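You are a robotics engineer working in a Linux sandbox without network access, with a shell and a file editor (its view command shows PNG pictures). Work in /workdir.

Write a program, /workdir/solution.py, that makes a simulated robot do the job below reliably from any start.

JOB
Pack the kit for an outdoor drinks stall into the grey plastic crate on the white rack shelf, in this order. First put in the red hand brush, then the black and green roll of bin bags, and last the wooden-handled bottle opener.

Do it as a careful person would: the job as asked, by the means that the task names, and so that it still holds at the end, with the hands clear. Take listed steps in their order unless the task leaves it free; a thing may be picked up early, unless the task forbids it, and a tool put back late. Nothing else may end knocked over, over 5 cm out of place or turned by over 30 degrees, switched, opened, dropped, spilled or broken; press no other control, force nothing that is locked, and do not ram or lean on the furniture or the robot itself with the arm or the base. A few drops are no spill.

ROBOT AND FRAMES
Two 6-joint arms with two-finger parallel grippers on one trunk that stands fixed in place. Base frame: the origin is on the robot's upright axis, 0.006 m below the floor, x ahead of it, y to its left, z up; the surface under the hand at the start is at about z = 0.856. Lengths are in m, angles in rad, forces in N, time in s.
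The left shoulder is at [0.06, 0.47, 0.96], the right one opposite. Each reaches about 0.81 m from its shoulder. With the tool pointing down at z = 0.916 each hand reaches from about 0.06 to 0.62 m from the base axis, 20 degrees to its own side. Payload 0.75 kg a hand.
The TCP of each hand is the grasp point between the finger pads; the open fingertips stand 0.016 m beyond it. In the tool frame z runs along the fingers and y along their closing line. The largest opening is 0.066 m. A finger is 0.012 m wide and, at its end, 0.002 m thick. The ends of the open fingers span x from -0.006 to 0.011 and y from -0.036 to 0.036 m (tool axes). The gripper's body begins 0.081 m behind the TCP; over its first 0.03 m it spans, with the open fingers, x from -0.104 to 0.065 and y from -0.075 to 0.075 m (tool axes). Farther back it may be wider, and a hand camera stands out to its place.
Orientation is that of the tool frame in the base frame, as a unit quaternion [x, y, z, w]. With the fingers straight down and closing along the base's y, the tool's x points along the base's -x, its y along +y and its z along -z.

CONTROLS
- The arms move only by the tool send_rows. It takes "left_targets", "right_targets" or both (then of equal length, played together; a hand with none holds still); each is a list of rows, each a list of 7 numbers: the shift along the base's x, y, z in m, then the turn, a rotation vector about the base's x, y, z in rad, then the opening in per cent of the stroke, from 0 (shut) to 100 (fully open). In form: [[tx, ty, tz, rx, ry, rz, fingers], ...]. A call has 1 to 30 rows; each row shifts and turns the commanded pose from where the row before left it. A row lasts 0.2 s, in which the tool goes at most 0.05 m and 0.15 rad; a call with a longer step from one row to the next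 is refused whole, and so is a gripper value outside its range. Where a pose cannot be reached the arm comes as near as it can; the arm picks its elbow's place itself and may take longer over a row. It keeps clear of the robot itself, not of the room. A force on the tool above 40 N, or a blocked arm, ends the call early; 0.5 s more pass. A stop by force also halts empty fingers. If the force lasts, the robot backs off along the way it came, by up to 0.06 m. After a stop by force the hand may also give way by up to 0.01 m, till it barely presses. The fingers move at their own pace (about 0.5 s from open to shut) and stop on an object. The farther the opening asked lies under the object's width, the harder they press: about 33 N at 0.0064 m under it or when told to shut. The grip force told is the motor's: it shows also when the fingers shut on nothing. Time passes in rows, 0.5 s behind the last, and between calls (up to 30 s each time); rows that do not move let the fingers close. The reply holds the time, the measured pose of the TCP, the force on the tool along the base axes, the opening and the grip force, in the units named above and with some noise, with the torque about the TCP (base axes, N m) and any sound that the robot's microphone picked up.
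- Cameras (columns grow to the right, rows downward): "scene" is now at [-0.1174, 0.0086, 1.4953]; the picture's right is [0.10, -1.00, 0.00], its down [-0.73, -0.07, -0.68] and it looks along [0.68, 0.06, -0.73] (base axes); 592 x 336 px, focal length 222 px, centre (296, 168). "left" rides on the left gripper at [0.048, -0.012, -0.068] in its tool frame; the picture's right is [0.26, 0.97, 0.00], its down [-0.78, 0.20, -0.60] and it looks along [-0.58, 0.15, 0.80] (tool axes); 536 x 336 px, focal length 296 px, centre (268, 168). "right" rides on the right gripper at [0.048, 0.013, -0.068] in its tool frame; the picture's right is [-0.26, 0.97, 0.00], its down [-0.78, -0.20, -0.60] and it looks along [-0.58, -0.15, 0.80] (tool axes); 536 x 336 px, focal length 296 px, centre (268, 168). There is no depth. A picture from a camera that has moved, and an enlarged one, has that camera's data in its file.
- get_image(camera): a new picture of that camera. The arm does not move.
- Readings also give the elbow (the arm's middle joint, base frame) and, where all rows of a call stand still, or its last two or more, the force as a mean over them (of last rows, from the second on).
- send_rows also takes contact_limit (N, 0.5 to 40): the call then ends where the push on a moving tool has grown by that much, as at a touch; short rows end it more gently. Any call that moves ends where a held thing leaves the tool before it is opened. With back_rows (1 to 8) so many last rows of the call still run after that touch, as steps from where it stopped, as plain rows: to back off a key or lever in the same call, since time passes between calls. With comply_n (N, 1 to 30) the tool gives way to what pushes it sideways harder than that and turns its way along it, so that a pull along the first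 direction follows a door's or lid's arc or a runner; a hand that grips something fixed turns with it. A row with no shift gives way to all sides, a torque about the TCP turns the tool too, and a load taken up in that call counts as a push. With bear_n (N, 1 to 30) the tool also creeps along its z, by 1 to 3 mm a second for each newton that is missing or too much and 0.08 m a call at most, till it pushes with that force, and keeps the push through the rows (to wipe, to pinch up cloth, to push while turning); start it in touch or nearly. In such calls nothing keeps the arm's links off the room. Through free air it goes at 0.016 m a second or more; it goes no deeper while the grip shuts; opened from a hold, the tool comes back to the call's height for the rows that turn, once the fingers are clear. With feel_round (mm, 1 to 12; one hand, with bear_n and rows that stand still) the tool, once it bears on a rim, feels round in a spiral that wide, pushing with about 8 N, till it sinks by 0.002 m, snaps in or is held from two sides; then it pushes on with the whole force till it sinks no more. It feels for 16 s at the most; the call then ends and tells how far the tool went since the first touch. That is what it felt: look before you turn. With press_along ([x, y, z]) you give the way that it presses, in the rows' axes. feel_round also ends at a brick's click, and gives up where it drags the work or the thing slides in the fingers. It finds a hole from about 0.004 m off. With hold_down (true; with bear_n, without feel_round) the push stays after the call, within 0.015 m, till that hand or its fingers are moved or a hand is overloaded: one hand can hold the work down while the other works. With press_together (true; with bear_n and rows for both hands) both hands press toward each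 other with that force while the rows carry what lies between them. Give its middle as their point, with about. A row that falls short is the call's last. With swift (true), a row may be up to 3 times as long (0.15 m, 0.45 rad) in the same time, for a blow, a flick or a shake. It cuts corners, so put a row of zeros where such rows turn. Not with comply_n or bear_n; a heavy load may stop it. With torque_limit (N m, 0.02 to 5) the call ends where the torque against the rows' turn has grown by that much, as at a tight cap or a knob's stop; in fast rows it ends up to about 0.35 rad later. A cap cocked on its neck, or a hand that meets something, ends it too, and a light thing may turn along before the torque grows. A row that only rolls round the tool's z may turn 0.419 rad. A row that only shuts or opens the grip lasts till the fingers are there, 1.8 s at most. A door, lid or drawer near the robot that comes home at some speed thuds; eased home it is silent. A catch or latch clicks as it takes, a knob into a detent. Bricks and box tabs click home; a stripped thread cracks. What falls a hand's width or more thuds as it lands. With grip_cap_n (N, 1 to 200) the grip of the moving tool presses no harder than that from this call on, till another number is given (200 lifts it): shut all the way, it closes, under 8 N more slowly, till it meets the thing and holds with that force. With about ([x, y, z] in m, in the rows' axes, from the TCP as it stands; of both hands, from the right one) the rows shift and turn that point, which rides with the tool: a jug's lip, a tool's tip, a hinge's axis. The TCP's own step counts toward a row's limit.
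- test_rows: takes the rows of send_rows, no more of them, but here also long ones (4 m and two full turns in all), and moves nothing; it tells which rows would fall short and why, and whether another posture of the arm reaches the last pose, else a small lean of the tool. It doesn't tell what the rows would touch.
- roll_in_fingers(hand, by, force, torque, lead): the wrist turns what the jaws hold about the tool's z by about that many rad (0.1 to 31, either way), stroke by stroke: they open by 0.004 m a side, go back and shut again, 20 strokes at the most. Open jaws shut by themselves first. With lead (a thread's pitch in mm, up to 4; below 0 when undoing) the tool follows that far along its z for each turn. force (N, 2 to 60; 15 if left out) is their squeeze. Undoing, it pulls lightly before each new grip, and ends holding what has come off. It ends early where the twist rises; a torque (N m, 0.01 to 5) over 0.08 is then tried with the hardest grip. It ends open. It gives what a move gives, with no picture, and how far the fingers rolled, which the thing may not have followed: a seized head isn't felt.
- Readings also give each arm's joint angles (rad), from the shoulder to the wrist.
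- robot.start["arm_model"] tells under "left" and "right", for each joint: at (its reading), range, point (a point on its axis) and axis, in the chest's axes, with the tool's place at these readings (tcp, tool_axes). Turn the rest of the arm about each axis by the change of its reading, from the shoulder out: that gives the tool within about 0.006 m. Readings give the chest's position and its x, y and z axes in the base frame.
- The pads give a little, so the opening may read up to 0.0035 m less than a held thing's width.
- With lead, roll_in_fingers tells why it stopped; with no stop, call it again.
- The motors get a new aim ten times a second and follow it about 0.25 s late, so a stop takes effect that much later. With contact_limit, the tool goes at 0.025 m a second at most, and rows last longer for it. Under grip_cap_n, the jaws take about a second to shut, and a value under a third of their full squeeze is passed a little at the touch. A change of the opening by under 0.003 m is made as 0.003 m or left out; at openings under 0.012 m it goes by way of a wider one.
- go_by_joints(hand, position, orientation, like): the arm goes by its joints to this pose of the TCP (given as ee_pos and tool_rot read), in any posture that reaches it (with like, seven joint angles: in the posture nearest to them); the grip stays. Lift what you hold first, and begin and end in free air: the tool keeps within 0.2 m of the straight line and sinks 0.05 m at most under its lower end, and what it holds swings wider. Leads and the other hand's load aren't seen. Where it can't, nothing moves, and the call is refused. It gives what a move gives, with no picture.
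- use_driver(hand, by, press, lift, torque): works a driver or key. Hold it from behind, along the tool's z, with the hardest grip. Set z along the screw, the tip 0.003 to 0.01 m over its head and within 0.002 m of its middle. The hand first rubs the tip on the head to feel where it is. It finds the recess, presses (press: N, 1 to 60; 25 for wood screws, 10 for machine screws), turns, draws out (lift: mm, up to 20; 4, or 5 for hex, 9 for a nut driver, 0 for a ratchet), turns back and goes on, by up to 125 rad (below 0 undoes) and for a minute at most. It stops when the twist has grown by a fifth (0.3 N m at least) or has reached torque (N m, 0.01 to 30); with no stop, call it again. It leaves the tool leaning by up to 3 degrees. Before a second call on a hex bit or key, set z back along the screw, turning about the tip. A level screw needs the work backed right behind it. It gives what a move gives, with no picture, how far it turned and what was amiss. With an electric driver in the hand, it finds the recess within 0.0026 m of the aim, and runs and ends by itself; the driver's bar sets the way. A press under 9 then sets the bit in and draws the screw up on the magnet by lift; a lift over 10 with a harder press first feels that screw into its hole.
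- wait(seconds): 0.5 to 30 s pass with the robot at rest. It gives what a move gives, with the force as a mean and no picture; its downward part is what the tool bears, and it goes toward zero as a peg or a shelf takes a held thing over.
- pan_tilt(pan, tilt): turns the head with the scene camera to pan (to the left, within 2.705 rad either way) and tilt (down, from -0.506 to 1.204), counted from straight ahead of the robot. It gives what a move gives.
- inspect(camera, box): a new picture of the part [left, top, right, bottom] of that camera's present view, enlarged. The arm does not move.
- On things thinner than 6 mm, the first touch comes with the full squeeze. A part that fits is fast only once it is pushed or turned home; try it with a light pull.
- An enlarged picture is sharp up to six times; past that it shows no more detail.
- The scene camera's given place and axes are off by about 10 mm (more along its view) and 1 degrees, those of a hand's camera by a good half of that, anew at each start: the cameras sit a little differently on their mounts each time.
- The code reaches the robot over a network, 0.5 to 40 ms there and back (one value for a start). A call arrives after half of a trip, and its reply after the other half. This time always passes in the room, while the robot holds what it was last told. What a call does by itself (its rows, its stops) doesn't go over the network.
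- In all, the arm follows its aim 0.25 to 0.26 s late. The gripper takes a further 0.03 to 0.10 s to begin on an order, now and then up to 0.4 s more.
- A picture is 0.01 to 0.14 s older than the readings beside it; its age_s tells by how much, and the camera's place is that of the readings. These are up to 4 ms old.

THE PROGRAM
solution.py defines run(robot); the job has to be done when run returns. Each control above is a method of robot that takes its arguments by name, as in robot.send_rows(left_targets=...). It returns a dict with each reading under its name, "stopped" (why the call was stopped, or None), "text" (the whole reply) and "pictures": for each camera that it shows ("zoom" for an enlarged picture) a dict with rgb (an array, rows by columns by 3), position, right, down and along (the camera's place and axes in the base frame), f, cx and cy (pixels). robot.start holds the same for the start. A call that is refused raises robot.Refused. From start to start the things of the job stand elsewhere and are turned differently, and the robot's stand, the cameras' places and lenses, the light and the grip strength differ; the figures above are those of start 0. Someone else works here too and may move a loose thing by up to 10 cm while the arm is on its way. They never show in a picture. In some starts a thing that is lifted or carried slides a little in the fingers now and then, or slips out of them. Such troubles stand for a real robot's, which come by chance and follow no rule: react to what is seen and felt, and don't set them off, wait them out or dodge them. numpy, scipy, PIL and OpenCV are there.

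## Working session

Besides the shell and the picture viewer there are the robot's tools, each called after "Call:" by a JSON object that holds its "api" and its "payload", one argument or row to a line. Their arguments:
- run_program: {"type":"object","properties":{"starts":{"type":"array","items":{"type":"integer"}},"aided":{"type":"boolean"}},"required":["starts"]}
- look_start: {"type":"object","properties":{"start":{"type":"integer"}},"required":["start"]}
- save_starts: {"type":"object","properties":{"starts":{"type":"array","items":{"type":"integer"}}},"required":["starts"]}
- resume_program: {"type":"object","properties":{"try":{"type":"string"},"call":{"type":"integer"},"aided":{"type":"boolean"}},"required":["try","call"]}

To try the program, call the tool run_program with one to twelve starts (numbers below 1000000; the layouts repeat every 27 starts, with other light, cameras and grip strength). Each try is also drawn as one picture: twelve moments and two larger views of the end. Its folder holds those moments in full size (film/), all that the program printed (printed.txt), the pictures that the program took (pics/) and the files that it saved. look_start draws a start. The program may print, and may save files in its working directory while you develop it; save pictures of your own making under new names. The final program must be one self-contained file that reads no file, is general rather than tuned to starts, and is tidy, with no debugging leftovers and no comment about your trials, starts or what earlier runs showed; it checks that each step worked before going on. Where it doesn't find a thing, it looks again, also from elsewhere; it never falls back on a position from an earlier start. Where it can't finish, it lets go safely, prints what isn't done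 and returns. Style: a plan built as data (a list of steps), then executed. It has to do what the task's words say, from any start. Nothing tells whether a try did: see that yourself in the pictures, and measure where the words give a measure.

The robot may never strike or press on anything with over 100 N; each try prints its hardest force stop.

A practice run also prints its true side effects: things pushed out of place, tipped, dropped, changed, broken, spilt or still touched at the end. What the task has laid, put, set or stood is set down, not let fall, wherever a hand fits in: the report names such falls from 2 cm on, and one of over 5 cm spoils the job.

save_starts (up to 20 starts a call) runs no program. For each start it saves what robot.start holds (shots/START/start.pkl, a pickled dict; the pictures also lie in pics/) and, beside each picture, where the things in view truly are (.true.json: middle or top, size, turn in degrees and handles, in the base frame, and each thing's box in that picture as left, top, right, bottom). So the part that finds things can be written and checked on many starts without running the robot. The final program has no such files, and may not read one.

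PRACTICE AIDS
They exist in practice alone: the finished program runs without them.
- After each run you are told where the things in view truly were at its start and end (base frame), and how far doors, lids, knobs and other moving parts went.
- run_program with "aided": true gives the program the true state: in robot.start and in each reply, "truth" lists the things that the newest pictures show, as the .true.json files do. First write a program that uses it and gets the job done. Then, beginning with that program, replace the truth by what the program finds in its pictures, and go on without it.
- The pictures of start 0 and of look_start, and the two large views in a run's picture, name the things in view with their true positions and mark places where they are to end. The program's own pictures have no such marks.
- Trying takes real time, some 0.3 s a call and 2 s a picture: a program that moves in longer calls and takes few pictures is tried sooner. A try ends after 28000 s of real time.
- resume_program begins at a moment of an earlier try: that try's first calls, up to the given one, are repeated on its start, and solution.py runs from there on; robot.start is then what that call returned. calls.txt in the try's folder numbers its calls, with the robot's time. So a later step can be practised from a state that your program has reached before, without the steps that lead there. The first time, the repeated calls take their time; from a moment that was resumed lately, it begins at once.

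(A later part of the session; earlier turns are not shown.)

```bash
cd /workdir; mkdir -p dev; cat > dev/tab.py <<'E'
import json,pickle,numpy as np
from PIL import Image
for s in range(40):
    d=pickle.load(open(f'shots/{s}/start.pkl','rb'))
    T={}
    for c in ('left','right','scene'):
        for t in json.load(open(f'shots/{s}/pics/000_{c}.true.json'))['things']: T[t['name']]=t
    print(s,'L',np.round(d['left_ee_pos'],2),'R',np.round(d['right_ee_pos'],2),d['head pan, tilt'],d['pictures']['scene']['position'],d['pictures']['scene']['f'],d['pictures']['left']['f'])
    for n in ('order crate','hand brush','roll of bin bags','bottle opener','bean packet'):
        t=T.get(n)
        if t: print('    ',n[:12].ljust(12),t['centre'],t['size'],t['yaw'],t['tilt'],t['foot_top_z'],t.get('handles','') if n=='hand brush' else '')
        else: print('    ',n,'NONE')
for k in range(0,27,9):
    im=Image.new('RGB',(592*3,336*3))
    for i in range(9):
        d=pickle.load(open(f'shots/{k+i}/start.pkl','rb'))
        im.paste(Image.fromarray(d['pictures']['scene']['rgb']),(592*(i%3),336*(i//3)))
    im.save(f'pics/m{k}.png')
E
python3 dev/tab.py
```

```text
0 L [0.3  0.47 1.16] R [ 0.3  -0.47  1.16] [0.096, 0.82] [-0.1174  0.0086  1.4953] 222.4 295.5
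     order crate  [0.596, 0.104, 0.941] [0.4, 0.3, 0.17] 94.0 0 [0.856, 1.026] 
     hand brush   [0.264, 0.177, 0.895] [0.284, 0.036, 0.078] -43.0 0 [0.856, 0.934] [[0.202, 0.235, 0.919]]
     roll of bin  [0.533, -0.225, 0.883] [0.19, 0.05, 0.053] 177.0 2 [0.855, 0.91] 
     bottle opene [0.318, -0.023, 0.863] [0.136, 0.042, 0.014] 176.0 0 [0.856, 0.87] 
     bean packet  [0.522, 0.401, 0.916] [0.1, 0.029, 0.135] -89.0 0 [0.849, 0.984] 
1 L [0.3  0.47 1.2 ] R [ 0.29 -0.2   1.2 ] [-0.068, 0.871] [-0.1203 -0.0058  1.4907] 274.9 295.5
     order crate  [0.601, 0.066, 0.928] [0.4, 0.3, 0.17] -27.0 0 [0.843, 1.013] 
     hand brush   [0.249, 0.245, 0.881] [0.284, 0.036, 0.078] -57.0 0 [0.843, 0.92] [[0.203, 0.316, 0.906]]
     roll of bin  [0.484, -0.403, 0.869] [0.19, 0.05, 0.053] 90.0 2 [0.842, 0.896] 
     bottle opene [0.294, -0.233, 0.85] [0.146, 0.045, 0.015] -159.0 0 [0.843, 0.858] 
     bean packet  [0.512, 0.377, 0.903] [0.1, 0.029, 0.135] -93.0 0 [0.835, 0.97] 
2 L [0.3  0.47 1.16] R [ 0.3  -0.2   1.21] [-0.08, 0.721] [-0.1118 -0.0077  1.5045] 238.4 295.5
     order crate  [0.55, 0.051, 0.943] [0.4, 0.3, 0.17] 88.0 0 [0.858, 1.028] 
     hand brush   [0.288, 0.192, 0.897] [0.284, 0.036, 0.078] -61.0 0 [0.858, 0.935] [[0.246, 0.266, 0.921]]
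     roll of bin  [0.496, -0.312, 0.884] [0.19, 0.05, 0.053] 161.0 2 [0.857, 0.912] 
     bottle opene [0.316, -0.186, 0.865] [0.147, 0.046, 0.015] 48.0 0 [0.858, 0.873] 
     bean packet  [0.453, 0.428, 0.773] [0.1, 0.029, 0.135] -77.0 0 [0.705, 0.84] 
3 L [0.3  0.47 1.16] R [ 0.3  -0.47  1.16] [0.241, 0.73] [-0.1147  0.0227  1.5036] 249.8 295.5
     order crate  [0.631, 0.14, 0.941] [0.4, 0.3, 0.17] -86.0 0 [0.856, 1.026] 
     hand brush   [0.336, 0.253, 0.895] [0.284, 0.036, 0.078] -115.0 0 [0.856, 0.934] [[0.372, 0.33, 0.919]]
     roll of bin  [0.531, -0.237, 0.883] [0.19, 0.05, 0.053] 126.0 2 [0.855, 0.91] 
     bottle opene [0.315, -0.05, 0.863] [0.135, 0.042, 0.014] -30.0 0 [0.856, 0.87] 
     bean packet  [0.578, 0.473, 0.916] [0.1, 0.029, 0.135] -96.0 0 [0.849, 0.984] 
4 L [0.29 0.41 1.16] R [ 0.3  -0.47  1.16] [-0.093, 0.937] [-0.125  -0.0076  1.4852] 233.2 295.5
     order crate  [0.555, 0.052, 0.925] [0.4, 0.3, 0.17] 14.0 0 [0.84, 1.01] 
     hand brush   [0.278, 0.153, 0.879] [0.284, 0.036, 0.078] -79.0 0 [0.84, 0.918] [[0.261, 0.236, 0.903]]
     roll of bin  [0.426, -0.332, 0.867] [0.19, 0.05, 0.053] 104.0 2 [0.839, 0.894] 
     bottle opene [0.314, -0.106, 0.847] [0.128, 0.04, 0.013] -85.0 0 [0.84, 0.853] 
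     bean packet  [0.478, 0.396, 0.755] [0.1, 0.029, 0.135] -79.0 0 [0.688, 0.823] 
5 L [0.29 0.41 1.2 ] R [ 0.29 -0.21  1.2 ] [0.019, 0.84] [-0.1183  0.0018  1.4934] 206.5 295.5
     order crate  [0.53, 0.065, 0.927] [0.4, 0.3, 0.17] 27.0 0 [0.842, 1.012] 
     hand brush   [0.232, 0.142, 0.88] [0.284, 0.036, 0.078] -90.0 0 [0.842, 0.919] [[0.231, 0.227, 0.905]]
     roll of bin  [0.455, -0.345, 0.868] [0.19, 0.05, 0.053] 131.0 2 [0.841, 0.895] 
     bottle opene [0.227, -0.173, 0.848] [0.131, 0.041, 0.013] 112.0 0 [0.842, 0.855] 
     bean packet  [0.451, 0.363, 0.902] [0.1, 0.029, 0.135] -90.0 0 [0.834, 0.969] 
6 L [0.3  0.47 1.16] R [ 0.3  -0.47  1.16] [-0.003, 0.904] [-1.2240e-01 -3.0000e-04  1.4878e+00] 213.1 295.5
     order crate  [0.608, 0.116, 0.937] [0.4, 0.3, 0.17] -4.0 0 [0.852, 1.022] 
     hand brush   [0.326, 0.186, 0.891] [0.284, 0.036, 0.078] 80.0 0 [0.852, 0.93] [[0.311, 0.103, 0.915]]
     roll of bin  [0.468, -0.277, 0.879] [0.19, 0.05, 0.053] 137.0 2 [0.851, 0.906] 
     bottle opene [0.308, -0.084, 0.859] [0.131, 0.041, 0.013] 86.0 0 [0.852, 0.865] 
     bean packet  [0.585, 0.395, 0.912] [0.1, 0.029, 0.135] -95.0 0 [0.845, 0.98] 
7 L [0.3  0.47 1.16] R [ 0.3  -0.47  1.16] [-0.037, 0.656] [-0.1086 -0.0036  1.5107] 234.1 295.5
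     order crate  [0.617, 0.135, 0.945] [0.4, 0.3, 0.17] -7.0 0 [0.86, 1.03] 
     hand brush   [0.339, 0.193, 0.899] [0.284, 0.036, 0.078] -81.0 0 [0.86, 0.938] [[0.326, 0.277, 0.923]]
     roll of bin  [0.647, -0.254, 0.886] [0.19, 0.05, 0.053] 80.0 2 [0.859, 0.914] 
     bottle opene [0.326, -0.116, 0.867] [0.14, 0.044, 0.014] -54.0 0 [0.86, 0.874] 
     bean packet  [0.492, 0.436, 0.775] [0.1, 0.029, 0.135] -79.0 0 [0.707, 0.842] 
8 L [0.3  0.47 1.16] R [ 0.3  -0.47  1.16] [-0.079, 0.904] [-0.1226 -0.0066  1.4879] 222.4 295.5
     order crate  [0.542, 0.013, 0.935] [0.4, 0.3, 0.17] -82.0 0 [0.85, 1.02] 
     hand brush   [0.26, 0.21, 0.889] [0.284, 0.036, 0.078] -53.0 0 [0.85, 0.927] [[0.209, 0.278, 0.913]]
     roll of bin  [0.536, -0.349, 0.876] [0.19, 0.05, 0.053] -41.0 2 [0.849, 0.904] 
     bottle opene [0.327, -0.197, 0.857] [0.146, 0.045, 0.015] -114.0 0 [0.85, 0.865] 
     bean packet  [0.495, 0.433, 0.765] [0.1, 0.029, 0.135] -79.0 0 [0.697, 0.832] 
9 L [0.29 0.41 1.16] R [ 0.3  -0.47  1.16] [-0.105, 0.922] [-0.1241 -0.0088  1.4863] 202.1 295.5
     order crate  [0.656, 0.098, 0.937] [0.4, 0.3, 0.17] 169.0 0 [0.852, 1.022] 
     hand brush   [0.305, 0.157, 0.891] [0.284, 0.036, 0.078] 57.0 0 [0.852, 0.93] [[0.258, 0.086, 0.915]]
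     roll of bin  [0.5, -0.196, 0.878] [0.19, 0.05, 0.053] -169.0 2 [0.851, 0.906] 
     bottle opene [0.315, -0.204, 0.859] [0.146, 0.045, 0.015] -71.0 0 [0.852, 0.867] 
     bean packet  [0.476, 0.396, 0.767] [0.1, 0.029, 0.135] -78.0 0 [0.699, 0.834] 
10 L [0.3  0.47 1.16] R [ 0.31 -0.28  1.2 ] [-0.098, 0.805] [-0.1165 -0.009   1.4967] 256.4 295.5
     order crate  [0.549, -0.03, 0.933] [0.4, 0.3, 0.17] -99.0 0 [0.848, 1.018] 
     hand brush   [0.331, 0.087, 0.887] [0.284, 0.036, 0.078] -105.0 0 [0.848, 0.926] [[0.354, 0.169, 0.911]]
     roll of bin  [0.345, -0.453, 0.874] [0.19, 0.05, 0.053] -108.0 2 [0.847, 0.902] 
     bottle opene [0.304, -0.121, 0.855] [0.142, 0.044, 0.015] 72.0 0 [0.848, 0.863] 
     bean packet  [0.569, 0.287, 0.908] [0.1, 0.029, 0.135] -96.0 0 [0.84, 0.975] 
11 L [0.25 0.14 1.2 ] R [ 0.3  -0.47  1.16] [0.206, 0.674] [-0.1113  0.0199  1.509 ] 230.8 295.5
     order crate  [0.605, 0.135, 0.928] [0.4, 0.3, 0.17] 171.0 0 [0.843, 1.013] 
     hand brush   [0.337, 0.292, 0.882] [0.284, 0.036, 0.078] -87.0 0 [0.843, 0.921] [[0.332, 0.377, 0.906]]
     roll of bin  [0.511, -0.199, 0.869] [0.19, 0.05, 0.053] 52.0 2 [0.842, 0.897] 
     bottle opene [0.368, -0.1, 0.85] [0.128, 0.04, 0.013] -124.0 0 [0.843, 0.856] 
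     bean packet NONE
12 L [0.3  0.47 1.16] R [ 0.3  -0.47  1.16] [-0.094, 0.656] [-0.109  -0.0093  1.5106] 252.3 295.5
     order crate  [0.699, 0.171, 0.93] [0.4, 0.3, 0.17] -18.0 0 [0.845, 1.015] 
     hand brush   [0.425, 0.229, 0.884] [0.284, 0.036, 0.078] 87.0 0 [0.845, 0.923] [[0.42, 0.144, 0.908]]
     roll of bin  [0.444, -0.305, 0.872] [0.19, 0.05, 0.053] -118.0 2 [0.844, 0.899] 
     bottle opene [0.394, -0.124, 0.852] [0.132, 0.041, 0.014] 179.0 0 [0.845, 0.859] 
     bean packet  [0.606, 0.455, 0.905] [0.1, 0.029, 0.135] -94.0 0 [0.838, 0.973] 
13 L [0.3  0.47 1.19] R [ 0.26 -0.13  1.2 ] [-0.058, 0.73] [-0.1122 -0.0055  1.5035] 235.3 295.5
     order crate  [0.562, 0.122, 0.927] [0.4, 0.3, 0.17] -93.0 0 [0.842, 1.012] 
     hand brush   [0.283, 0.192, 0.881] [0.284, 0.036, 0.078] -64.0 0 [0.842, 0.919] [[0.246, 0.268, 0.905]]
     roll of bin  [0.567, -0.249, 0.868] [0.19, 0.05, 0.053] 171.0 2 [0.841, 0.896] 
     bottle opene [0.3, -0.074, 0.849] [0.145, 0.045, 0.015] 74.0 0 [0.842, 0.857] 
     bean packet  [0.476, 0.464, 0.902] [0.1, 0.029, 0.135] -85.0 0 [0.834, 0.969] 
14 L [0.3  0.47 1.16] R [ 0.3  -0.47  1.16] [-0.229, 0.665] [-0.1115 -0.0223  1.5099] 262.9 295.5
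     order crate  [0.615, 0.085, 0.934] [0.4, 0.3, 0.17] -11.0 0 [0.849, 1.019] 
     hand brush   [0.351, 0.182, 0.888] [0.284, 0.036, 0.078] 89.0 0 [0.849, 0.927] [[0.35, 0.097, 0.912]]
     roll of bin  [0.404, -0.305, 0.876] [0.19, 0.05, 0.053] 119.0 2 [0.848, 0.903] 
     bottle opene [0.319, -0.109, 0.856] [0.139, 0.043, 0.014] 89.0 0 [0.849, 0.864] 
     bean packet  [0.529, 0.402, 0.909] [0.1, 0.029, 0.135] -91.0 0 [0.842, 0.977] 
15 L [0.3  0.47 1.16] R [ 0.29 -0.21  1.2 ] [-0.009, 0.728] [-1.1190e-01 -9.0000e-04  1.5037e+00] 233.7 295.5
     order crate  [0.513, 0.023, 0.93] [0.4, 0.3, 0.17] -90.0 0 [0.845, 1.015] 
     hand brush   [0.295, 0.18, 0.884] [0.284, 0.036, 0.078] -87.0 0 [0.845, 0.923] [[0.291, 0.265, 0.908]]
     roll of bin  [0.448, -0.305, 0.871] [0.19, 0.05, 0.053] 128.0 2 [0.844, 0.899] 
     bottle opene [0.29, -0.158, 0.852] [0.132, 0.041, 0.013] 103.0 0 [0.845, 0.858] 
     bean packet  [0.536, 0.404, 0.905] [0.1, 0.029, 0.135] -92.0 0 [0.837, 0.972] 
16 L [0.3  0.47 1.2 ] R [ 0.26 -0.13  1.2 ] [0.124, 0.745] [-0.1135  0.0116  1.5021] 262.7 295.5
     order crate  [0.55, 0.07, 0.927] [0.4, 0.3, 0.17] 102.0 0 [0.842, 1.012] 
     hand brush   [0.287, 0.168, 0.881] [0.284, 0.036, 0.078] 67.0 0 [0.842, 0.92] [[0.254, 0.09, 0.905]]
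     roll of bin  [0.384, -0.322, 0.868] [0.19, 0.05, 0.053] 34.0 2 [0.841, 0.896] 
     bottle opene [0.294, -0.097, 0.849] [0.129, 0.04, 0.013] -137.0 0 [0.842, 0.855] 
     bean packet  [0.47, 0.426, 0.902] [0.1, 0.029, 0.135] -87.0 0 [0.834, 0.969] 
17 L [0.3  0.47 1.16] R [ 0.3  -0.47  1.16] [0.291, 0.81] [-0.1202  0.0261  1.4962] 218.6 295.5
     order crate  [0.522, 0.127, 0.932] [0.4, 0.3, 0.17] 6.0 0 [0.847, 1.018] 
     hand brush   [0.258, 0.092, 0.886] [0.284, 0.036, 0.078] 104.0 0 [0.847, 0.925] [[0.278, 0.01, 0.91]]
     roll of bin  [0.596, -0.286, 0.874] [0.19, 0.05, 0.053] 4.0 2 [0.847, 0.901] 
     bottle opene [0.302, -0.169, 0.855] [0.143, 0.044, 0.015] 18.0 0 [0.847, 0.862] 
     bean packet  [0.474, 0.421, 0.762] [0.1, 0.029, 0.135] -81.0 0 [0.695, 0.83] 
18 L [0.29 0.41 1.2 ] R [ 0.3  -0.19  1.2 ] [0.098, 0.815] [-0.1171  0.0087  1.4956] 275.8 295.5
     order crate  [0.564, 0.005, 0.929] [0.4, 0.3, 0.17] 93.0 0 [0.844, 1.014] 
     hand brush   [0.296, 0.179, 0.882] [0.284, 0.036, 0.078] 109.0 0 [0.844, 0.921] [[0.323, 0.099, 0.907]]
     roll of bin  [0.513, -0.39, 0.87] [0.19, 0.05, 0.053] -62.0 2 [0.843, 0.897] 
     bottle opene [0.262, -0.072, 0.85] [0.133, 0.041, 0.014] -51.0 0 [0.844, 0.857] 
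     bean packet  [0.47, 0.4, 0.904] [0.1, 0.029, 0.135] -89.0 0 [0.836, 0.971] 
19 L [0.3  0.47 1.16] R [ 0.3  -0.47  1.16] [0.087, 0.674] [-0.1083  0.0087  1.508 ] 253.9 295.5
     order crate  [0.647, 0.164, 0.941] [0.4, 0.3, 0.17] 96.0 0 [0.856, 1.026] 
     hand brush   [0.357, 0.172, 0.895] [0.284, 0.036, 0.078] -53.0 0 [0.856, 0.934] [[0.305, 0.24, 0.919]]
     roll of bin  [0.672, -0.241, 0.883] [0.19, 0.05, 0.053] 92.0 2 [0.855, 0.91] 
     bottle opene [0.415, -0.107, 0.864] [0.142, 0.044, 0.015] 70.0 0 [0.856, 0.871] 
     bean packet  [0.579, 0.445, 0.916] [0.1, 0.029, 0.135] -87.0 0 [0.849, 0.984] 
20 L [0.3  0.47 1.16] R [ 0.28 -0.21  1.2 ] [-0.024, 0.897] [-0.122  -0.0022  1.4884] 259.1 295.5
     order crate  [0.608, 0.076, 0.932] [0.4, 0.3, 0.17] 13.0 0 [0.847, 1.017] 
     hand brush   [0.259, 0.122, 0.886] [0.284, 0.036, 0.078] 80.0 0 [0.847, 0.924] [[0.245, 0.039, 0.91]]
     roll of bin  [0.474, -0.392, 0.873] [0.19, 0.05, 0.053] 34.0 2 [0.846, 0.901] 
     bottle opene [0.298, -0.246, 0.853] [0.129, 0.04, 0.013] 110.0 0 [0.847, 0.86] 
     bean packet  [0.498, 0.381, 0.907] [0.1, 0.029, 0.135] -91.0 0 [0.839, 0.974] 
21 L [0.3  0.47 1.16] R [ 0.25 -0.15  1.2 ] [-0.002, 0.808] [-1.1630e-01 -1.0000e-04  1.4963e+00] 226.2 295.5
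     order crate  [0.542, 0.064, 0.933] [0.4, 0.3, 0.17] 91.0 0 [0.848, 1.018] 
     hand brush   [0.313, 0.162, 0.886] [0.284, 0.036, 0.078] -85.0 0 [0.848, 0.925] [[0.306, 0.247, 0.911]]
     roll of bin  [0.361, -0.367, 0.874] [0.19, 0.05, 0.053] 119.0 2 [0.847, 0.901] 
     bottle opene [0.296, -0.076, 0.854] [0.133, 0.041, 0.014] 65.0 0 [0.848, 0.861] 
     bean packet  [0.551, 0.366, 0.908] [0.1, 0.029, 0.135] -94.0 0 [0.84, 0.975] 
22 L [0.3  0.19 1.2 ] R [ 0.3  -0.47  1.16] [-0.014, 0.792] [-1.1540e-01 -1.4000e-03  1.4978e+00] 251.3 295.5
     order crate  [0.691, 0.171, 0.93] [0.4, 0.3, 0.17] 77.0 0 [0.845, 1.015] 
     hand brush   [0.362, 0.244, 0.884] [0.284, 0.036, 0.078] -70.0 0 [0.845, 0.923] [[0.333, 0.324, 0.908]]
     roll of bin  [0.539, -0.187, 0.872] [0.19, 0.05, 0.053] 41.0 2 [0.844, 0.899] 
     bottle opene [0.374, -0.111, 0.852] [0.137, 0.042, 0.014] 79.0 0 [0.845, 0.859] 
     bean packet NONE
23 L [0.3  0.47 1.16] R [ 0.31 -0.18  1.2 ] [0.171, 0.867] [-0.1213  0.0148  1.491 ] 222.2 295.5
     order crate  [0.511, -0.03, 0.933] [0.4, 0.3, 0.17] -88.0 0 [0.848, 1.018] 
     hand brush   [0.268, 0.18, 0.887] [0.284, 0.036, 0.078] -81.0 0 [0.848, 0.925] [[0.254, 0.264, 0.911]]
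     roll of bin  [0.466, -0.353, 0.874] [0.19, 0.05, 0.053] 81.0 2 [0.847, 0.902] 
     bottle opene [0.297, -0.088, 0.855] [0.144, 0.045, 0.015] -106.0 0 [0.848, 0.862] 
     bean packet  [0.493, 0.41, 0.763] [0.1, 0.029, 0.135] -83.0 0 [0.695, 0.83] 
24 L [0.3  0.47 1.16] R [ 0.3  -0.47  1.16] [0.136, 0.794] [-0.1164  0.0124  1.4975] 226.8 295.5
     order crate  [0.516, 0.131, 0.927] [0.4, 0.3, 0.17] -95.0 0 [0.842, 1.012] 
     hand brush   [0.269, 0.218, 0.881] [0.284, 0.036, 0.078] -73.0 0 [0.842, 0.92] [[0.245, 0.299, 0.905]]
     roll of bin  [0.512, -0.204, 0.869] [0.19, 0.05, 0.053] 146.0 2 [0.841, 0.896] 
     bottle opene [0.304, -0.036, 0.849] [0.13, 0.04, 0.013] -85.0 0 [0.842, 0.856] 
     bean packet  [0.467, 0.465, 0.757] [0.1, 0.029, 0.135] -79.0 0 [0.69, 0.825] 
25 L [0.29 0.41 1.16] R [ 0.28 -0.21  1.21] [-0.241, 0.794] [-0.1182 -0.0218  1.4975] 243.4 295.5
     order crate  [0.54, 0.009, 0.942] [0.4, 0.3, 0.17] 113.0 0 [0.857, 1.027] 
     hand brush   [0.256, 0.156, 0.895] [0.284, 0.036, 0.078] 100.0 0 [0.857, 0.934] [[0.272, 0.073, 0.92]]
     roll of bin  [0.565, -0.389, 0.883] [0.19, 0.05, 0.053] -174.0 2 [0.856, 0.91] 
     bottle opene [0.28, -0.2, 0.864] [0.145, 0.045, 0.015] 97.0 0 [0.857, 0.871] 
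     bean packet  [0.468, 0.399, 0.772] [0.1, 0.029, 0.135] -79.0 0 [0.704, 0.839] 
26 L [0.3  0.47 1.16] R [ 0.3  -0.47  1.16] [-0.141, 0.766] [-0.1148 -0.0131  1.5002] 269.8 295.5
     order crate  [0.572, 0.109, 0.925] [0.4, 0.3, 0.17] -83.0 0 [0.84, 1.01] 
     hand brush   [0.259, 0.204, 0.879] [0.284, 0.036, 0.078] -78.0 0 [0.84, 0.918] [[0.241, 0.287, 0.903]]
     roll of bin  [0.38, -0.299, 0.866] [0.19, 0.05, 0.053] 63.0 2 [0.839, 0.894] 
     bottle opene [0.293, -0.088, 0.847] [0.14, 0.043, 0.014] 64.0 0 [0.84, 0.854] 
     bean packet  [0.461, 0.431, 0.755] [0.1, 0.029, 0.135] -82.0 0 [0.687, 0.822] 
27 L [0.3  0.47 1.16] R [ 0.3  -0.47  1.16] [0.028, 0.894] [-0.1218  0.0024  1.4887] 228.4 295.5
     order crate  [0.596, 0.104, 0.941] [0.4, 0.3, 0.17] 94.0 0 [0.856, 1.026] 
     hand brush   [0.264, 0.177, 0.895] [0.284, 0.036, 0.078] -43.0 0 [0.856, 0.934] [[0.202, 0.235, 0.919]]
     roll of bin  [0.533, -0.225, 0.883] [0.19, 0.05, 0.053] 177.0 2 [0.855, 0.91] 
     bottle opene [0.318, -0.023, 0.863] [0.136, 0.042, 0.014] 176.0 0 [0.856, 0.87] 
     bean packet  [0.522, 0.401, 0.916] [0.1, 0.029, 0.135] -89.0 0 [0.849, 0.984] 
28 L [0.3  0.47 1.2 ] R [ 0.26 -0.14  1.2 ] [-0.093, 0.902] [-0.1226 -0.0078  1.4881] 271.2 295.5
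     order crate  [0.601, 0.066, 0.928] [0.4, 0.3, 0.17] -27.0 0 [0.843, 1.013] 
     hand brush   [0.249, 0.245, 0.881] [0.284, 0.036, 0.078] -57.0 0 [0.843, 0.92] [[0.203, 0.316, 0.906]]
     roll of bin  [0.484, -0.403, 0.869] [0.19, 0.05, 0.053] 90.0 2 [0.842, 0.896] 
     bottle opene [0.294, -0.233, 0.85] [0.146, 0.045, 0.015] -159.0 0 [0.843, 0.858] 
     bean packet  [0.512, 0.377, 0.903] [0.1, 0.029, 0.135] -93.0 0 [0.835, 0.97] 
29 L [0.3  0.47 1.16] R [ 0.3  -0.47  1.16] [0.035, 0.887] [-0.1213  0.003   1.4893] 203.2 295.5
     order crate  [0.55, 0.051, 0.943] [0.4, 0.3, 0.17] 88.0 0 [0.858, 1.028] 
     hand brush   [0.288, 0.192, 0.897] [0.284, 0.036, 0.078] -61.0 0 [0.858, 0.935] [[0.246, 0.266, 0.921]]
     roll of bin  [0.496, -0.312, 0.884] [0.19, 0.05, 0.053] 161.0 2 [0.857, 0.912] 
     bottle opene [0.316, -0.186, 0.865] [0.147, 0.046, 0.015] 48.0 0 [0.858, 0.873] 
     bean packet  [0.453, 0.428, 0.773] [0.1, 0.029, 0.135] -77.0 0 [0.705, 0.84] 
30 L [0.3  0.47 1.16] R [ 0.3  -0.47  1.16] [-0.087, 0.744] [-0.1131 -0.0081  1.5022] 259.2 295.5
     order crate  [0.631, 0.14, 0.941] [0.4, 0.3, 0.17] -86.0 0 [0.856, 1.026] 
     hand brush   [0.336, 0.253, 0.895] [0.284, 0.036, 0.078] -115.0 0 [0.856, 0.934] [[0.372, 0.33, 0.919]]
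     roll of bin  [0.531, -0.237, 0.883] [0.19, 0.05, 0.053] 126.0 2 [0.855, 0.91] 
     bottle opene [0.315, -0.05, 0.863] [0.135, 0.042, 0.014] -30.0 0 [0.856, 0.87] 
     bean packet  [0.578, 0.473, 0.916] [0.1, 0.029, 0.135] -96.0 0 [0.849, 0.984] 
31 L [0.29 0.41 1.19] R [ 0.25 -0.14  1.2 ] [-0.019, 0.724] [-0.1118 -0.0018  1.504 ] 263.0 295.5
     order crate  [0.555, 0.052, 0.925] [0.4, 0.3, 0.17] 14.0 0 [0.84, 1.01] 
     hand brush   [0.278, 0.153, 0.879] [0.284, 0.036, 0.078] -79.0 0 [0.84, 0.918] [[0.262, 0.236, 0.903]]
     roll of bin  [0.426, -0.332, 0.867] [0.19, 0.05, 0.053] 104.0 2 [0.839, 0.894] 
     bottle opene [0.314, -0.106, 0.847] [0.128, 0.04, 0.013] -85.0 0 [0.84, 0.853] 
     bean packet  [0.478, 0.396, 0.9] [0.1, 0.029, 0.135] -85.0 0 [0.833, 0.968] 
32 L [0.29 0.41 1.2 ] R [ 0.3  -0.19  1.2 ] [-0.052, 0.829] [-0.1177 -0.0046  1.4944] 267.4 295.5
     order crate  [0.53, 0.065, 0.927] [0.4, 0.3, 0.17] 27.0 0 [0.842, 1.012] 
     hand brush   [0.232, 0.142, 0.88] [0.284, 0.036, 0.078] -90.0 0 [0.842, 0.919] [[0.231, 0.227, 0.905]]
     roll of bin  [0.455, -0.345, 0.868] [0.19, 0.05, 0.053] 131.0 2 [0.841, 0.895] 
     bottle opene [0.227, -0.173, 0.848] [0.131, 0.041, 0.013] 112.0 0 [0.842, 0.855] 
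     bean packet  [0.451, 0.363, 0.902] [0.1, 0.029, 0.135] -90.0 0 [0.834, 0.969] 
33 L [0.3  0.47 1.16] R [ 0.3  -0.47  1.16] [-0.003, 0.702] [-1.1060e-01 -4.0000e-04  1.5063e+00] 255.4 295.5
     order crate  [0.608, 0.116, 0.937] [0.4, 0.3, 0.17] -4.0 0 [0.852, 1.022] 
     hand brush   [0.326, 0.186, 0.891] [0.284, 0.036, 0.078] 80.0 0 [0.852, 0.93] [[0.311, 0.103, 0.915]]
     roll of bin  [0.468, -0.277, 0.879] [0.19, 0.05, 0.053] 137.0 2 [0.851, 0.906] 
     bottle opene [0.308, -0.084, 0.859] [0.131, 0.041, 0.013] 86.0 0 [0.852, 0.865] 
     bean packet  [0.585, 0.395, 0.912] [0.1, 0.029, 0.135] -95.0 0 [0.845, 0.98] 
34 L [0.3  0.47 1.16] R [ 0.3  -0.47  1.16] [0.126, 0.716] [-0.1121  0.012   1.5049] 255.1 295.5
     order crate  [0.617, 0.135, 0.945] [0.4, 0.3, 0.17] -7.0 0 [0.86, 1.03] 
     hand brush   [0.339, 0.193, 0.899] [0.284, 0.036, 0.078] -81.0 0 [0.86, 0.938] [[0.326, 0.277, 0.923]]
     roll of bin  [0.647, -0.254, 0.886] [0.19, 0.05, 0.053] 80.0 2 [0.859, 0.914] 
     bottle opene [0.326, -0.116, 0.867] [0.14, 0.044, 0.014] -54.0 0 [0.86, 0.874] 
     bean packet  [0.492, 0.436, 0.775] [0.1, 0.029, 0.135] -79.0 0 [0.707, 0.842] 
35 L [0.3  0.47 1.16] R [ 0.3  -0.47  1.16] [-0.188, 0.824] [-0.1188 -0.0168  1.4949] 241.2 295.5
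     order crate  [0.542, 0.013, 0.935] [0.4, 0.3, 0.17] -82.0 0 [0.85, 1.02] 
     hand brush   [0.26, 0.21, 0.889] [0.284, 0.036, 0.078] -53.0 0 [0.85, 0.927] [[0.209, 0.278, 0.913]]
     roll of bin  [0.536, -0.349, 0.876] [0.19, 0.05, 0.053] -41.0 2 [0.849, 0.904] 
     bottle opene [0.327, -0.197, 0.857] [0.146, 0.045, 0.015] -114.0 0 [0.85, 0.865] 
     bean packet  [0.495, 0.433, 0.765] [0.1, 0.029, 0.135] -79.0 0 [0.697, 0.832] 
36 L [0.29 0.41 1.16] R [ 0.3  -0.47  1.16] [-0.23, 0.801] [-0.1183 -0.0208  1.497 ] 205.9 295.5
     order crate  [0.656, 0.098, 0.937] [0.4, 0.3, 0.17] 169.0 0 [0.852, 1.022] 
     hand brush   [0.305, 0.157, 0.891] [0.284, 0.036, 0.078] 57.0 0 [0.852, 0.93] [[0.258, 0.086, 0.915]]
     roll of bin  [0.5, -0.196, 0.878] [0.19, 0.05, 0.053] -169.0 2 [0.851, 0.906] 
     bottle opene [0.315, -0.204, 0.859] [0.146, 0.045, 0.015] -71.0 0 [0.852, 0.867] 
     bean packet  [0.476, 0.396, 0.767] [0.1, 0.029, 0.135] -78.0 0 [0.699, 0.834] 
37 L [0.3  0.47 1.16] R [ 0.28 -0.22  1.2 ] [-0.222, 0.726] [-0.1141 -0.021   1.504 ] 250.1 295.5
     order crate  [0.549, -0.03, 0.933] [0.4, 0.3, 0.17] -99.0 0 [0.848, 1.018] 
     hand brush   [0.331, 0.087, 0.887] [0.284, 0.036, 0.078] -105.0 0 [0.848, 0.926] [[0.354, 0.169, 0.911]]
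     roll of bin  [0.345, -0.453, 0.874] [0.19, 0.05, 0.053] -108.0 2 [0.847, 0.902] 
     bottle opene [0.304, -0.121, 0.855] [0.142, 0.044, 0.015] 72.0 0 [0.848, 0.863] 
     bean packet  [0.569, 0.287, 0.908] [0.1, 0.029, 0.135] -96.0 0 [0.84, 0.975] 
38 L [0.3  0.18 1.2 ] R [ 0.3  -0.47  1.16] [0.002, 0.897] [-1.2190e-01  2.0000e-04  1.4885e+00] 224.7 295.5
     order crate  [0.605, 0.135, 0.928] [0.4, 0.3, 0.17] 171.0 0 [0.843, 1.013] 
     hand brush   [0.337, 0.292, 0.882] [0.284, 0.036, 0.078] -87.0 0 [0.843, 0.921] [[0.332, 0.377, 0.906]]
     roll of bin  [0.511, -0.199, 0.869] [0.19, 0.05, 0.053] 52.0 2 [0.842, 0.897] 
     bottle opene [0.368, -0.1, 0.85] [0.128, 0.04, 0.013] -124.0 0 [0.843, 0.856] 
     bean packet NONE
39 L [0.3  0.18 1.2 ] R [ 0.3  -0.47  1.16] [-0.031, 0.571] [-0.1051 -0.0032  1.5193] 212.0 295.5
     order crate  [0.699, 0.171, 0.93] [0.4, 0.3, 0.17] -18.0 0 [0.845, 1.015] 
     hand brush   [0.425, 0.229, 0.884] [0.284, 0.036, 0.078] 87.0 0 [0.845, 0.923] [[0.42, 0.144, 0.908]]
     roll of bin  [0.444, -0.305, 0.872] [0.19, 0.05, 0.053] -118.0 2 [0.844, 0.899] 
     bottle opene [0.394, -0.124, 0.852] [0.132, 0.041, 0.014] 179.0 0 [0.845, 0.859] 
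     bean packet NONE
```

View /workdir/pics/m0.png

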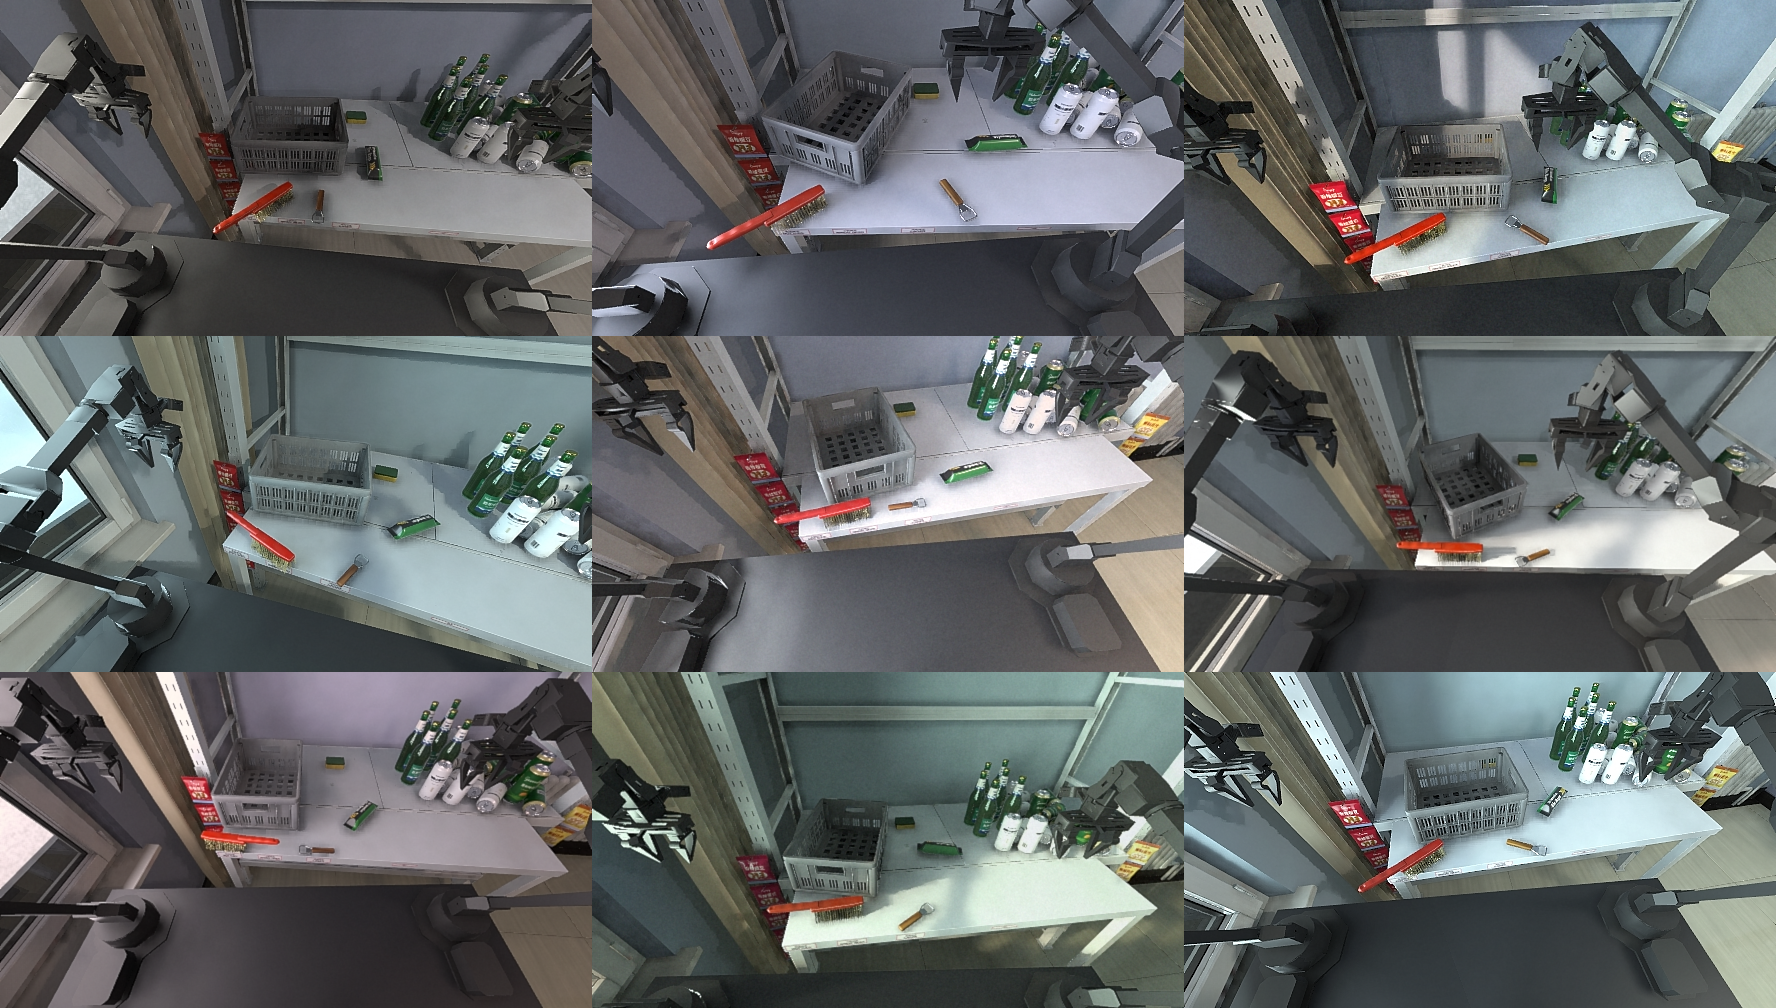

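View /workdir/pics/m9.png

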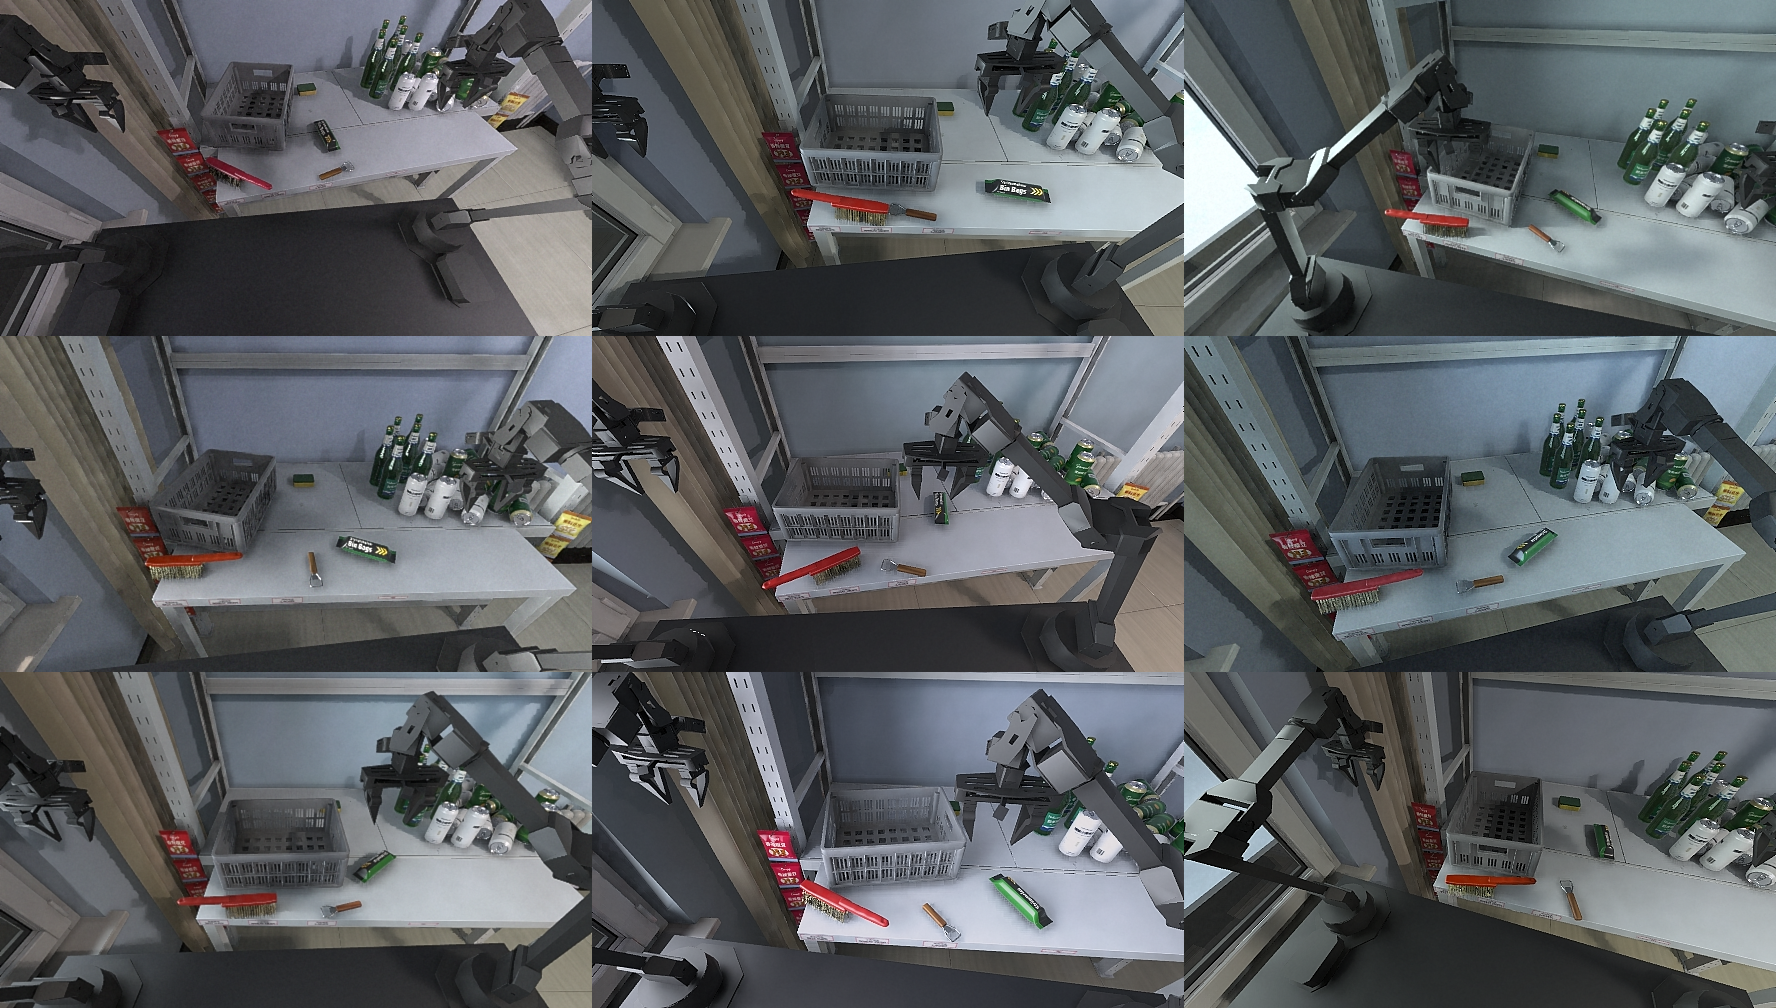

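View /workdir/pics/m18.png

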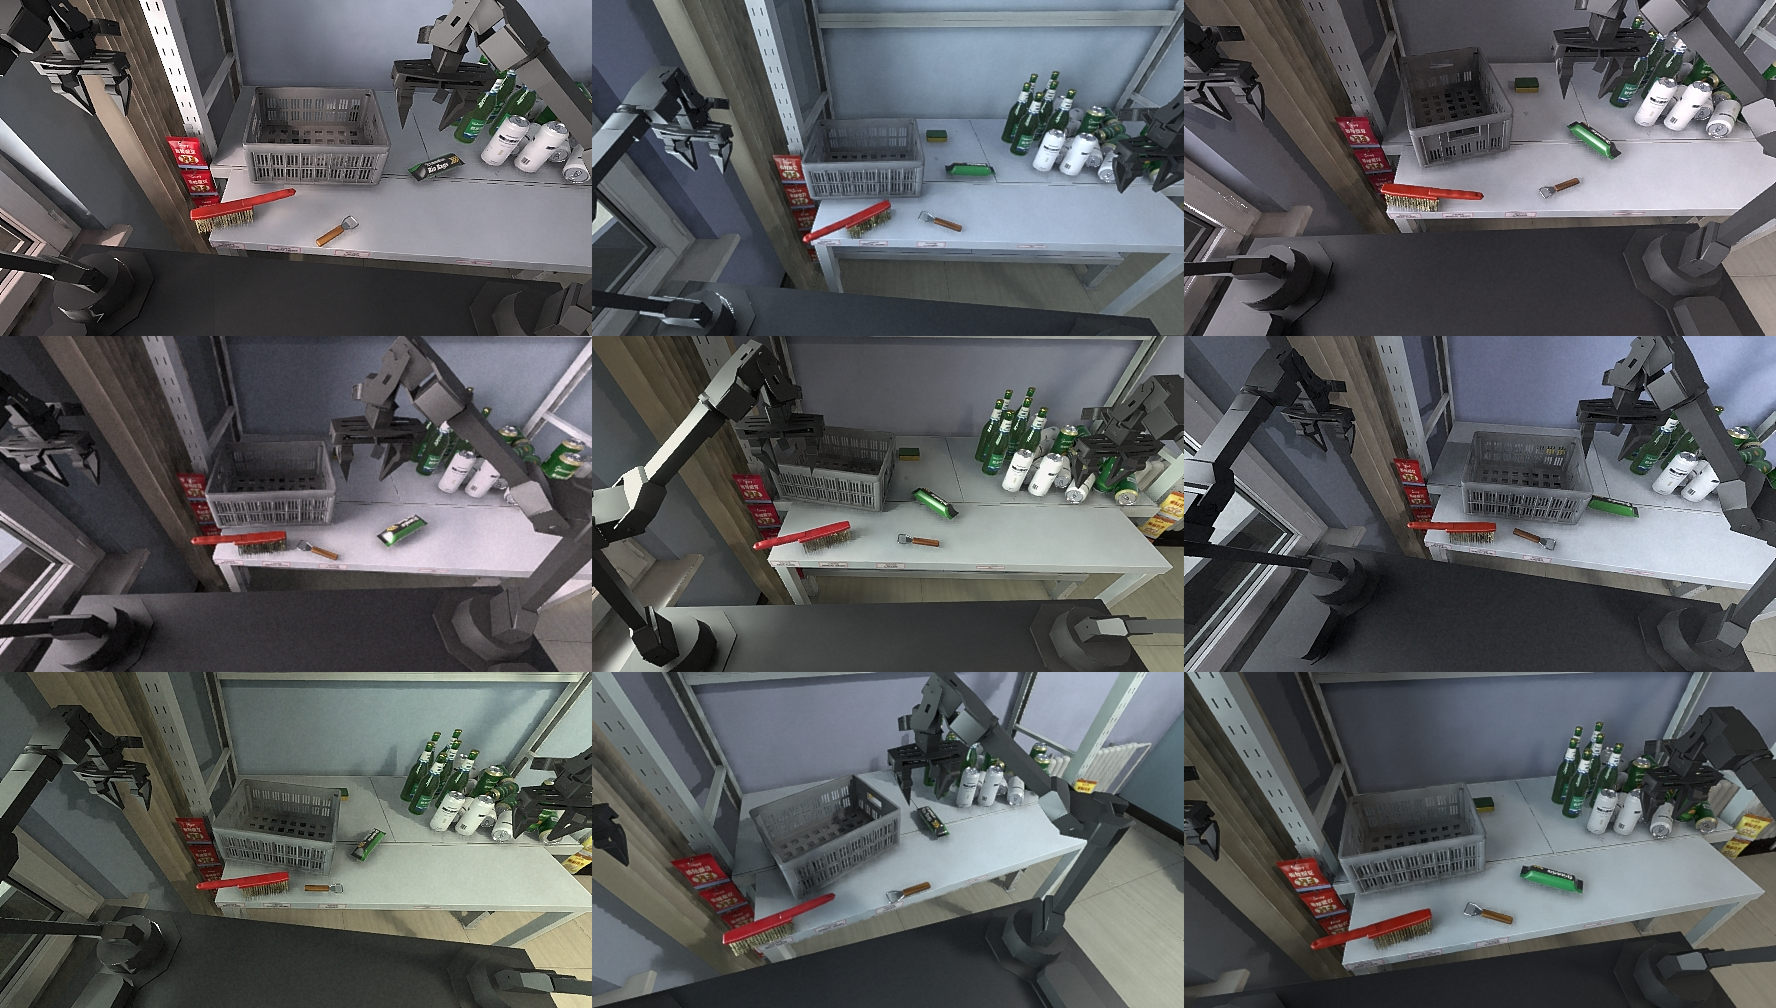

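```bash
cd /workdir; cat > solution.py <<'E'
import numpy as np, time, pickle
def run(robot):
    s=robot.start
    print(s.keys())
    T={t['name']:t for t in s['truth']} if isinstance(s['truth'],list) else s['truth']
    print(s['truth'])
    r=robot.pan_tilt(pan=0.0,tilt=0.8)
    print(r.keys(), r['text'], list(r['pictures']))
    r=robot.get_image(camera='scene'); print(r.keys(), r['text']); P=r['pictures']['scene']
    def px(p):
        d=np.array(p)-P['position']; z=d@P['along']
        return P['cx']+P['f']*(d@P['right'])/z, P['cy']+P['f']*(d@P['down'])/z
    for p,w in (([0.264,0.177,0.895],55),([0.596,0.104,0.941],80),([0.533,-0.225,0.883],45),([0.318,-0.023,0.863],45)):
        u,v=px(p)
        r=robot.inspect(camera='scene',box=[int(u-w),int(v-w*0.6),int(u+w),int(v+w*0.6)])
        z=r['pictures']['zoom']; print({k:(v.shape if k=='rgb' else v) for k,v in z.items()}, r.get('t'))
    r=robot.inspect(camera='scene',box=[150,50,450,300]); z=r['pictures']['zoom']; print({k:(v.shape if k=='rgb' else v) for k,v in z.items()})
    r=robot.inspect(camera='scene',box=[0,0,592,336]); z=r['pictures']['zoom']; print({k:(v.shape if k=='rgb' else v) for k,v in z.items()})
    r=robot.test_rows(left_targets=[[0.25,-0.37,0,0,0,0,100],[0,0,-0.2,0,0,0,100]]); print(r)
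    r=robot.send_rows(left_targets=[[0,-0.03,0,0,0,0,100]]*10, right_targets=[[0,0.03,0,0,0,0.15,100]]*10)
    print(r.keys(), r['text'], list(r['pictures']))
    r=robot.wait(seconds=1); print(r['text'])
    r=robot.get_image(camera='left'); print(r.get('truth'))
    r=robot.get_image(camera='right')
    r=robot.pan_tilt(pan=0.0,tilt=0.45)
    r=robot.inspect(camera='scene',box=[130,60,470,280])
    r=robot.pan_tilt(pan=0.0,tilt=0.1)
    r=robot.get_image(camera='scene')
E
```

```text
(no output)
```

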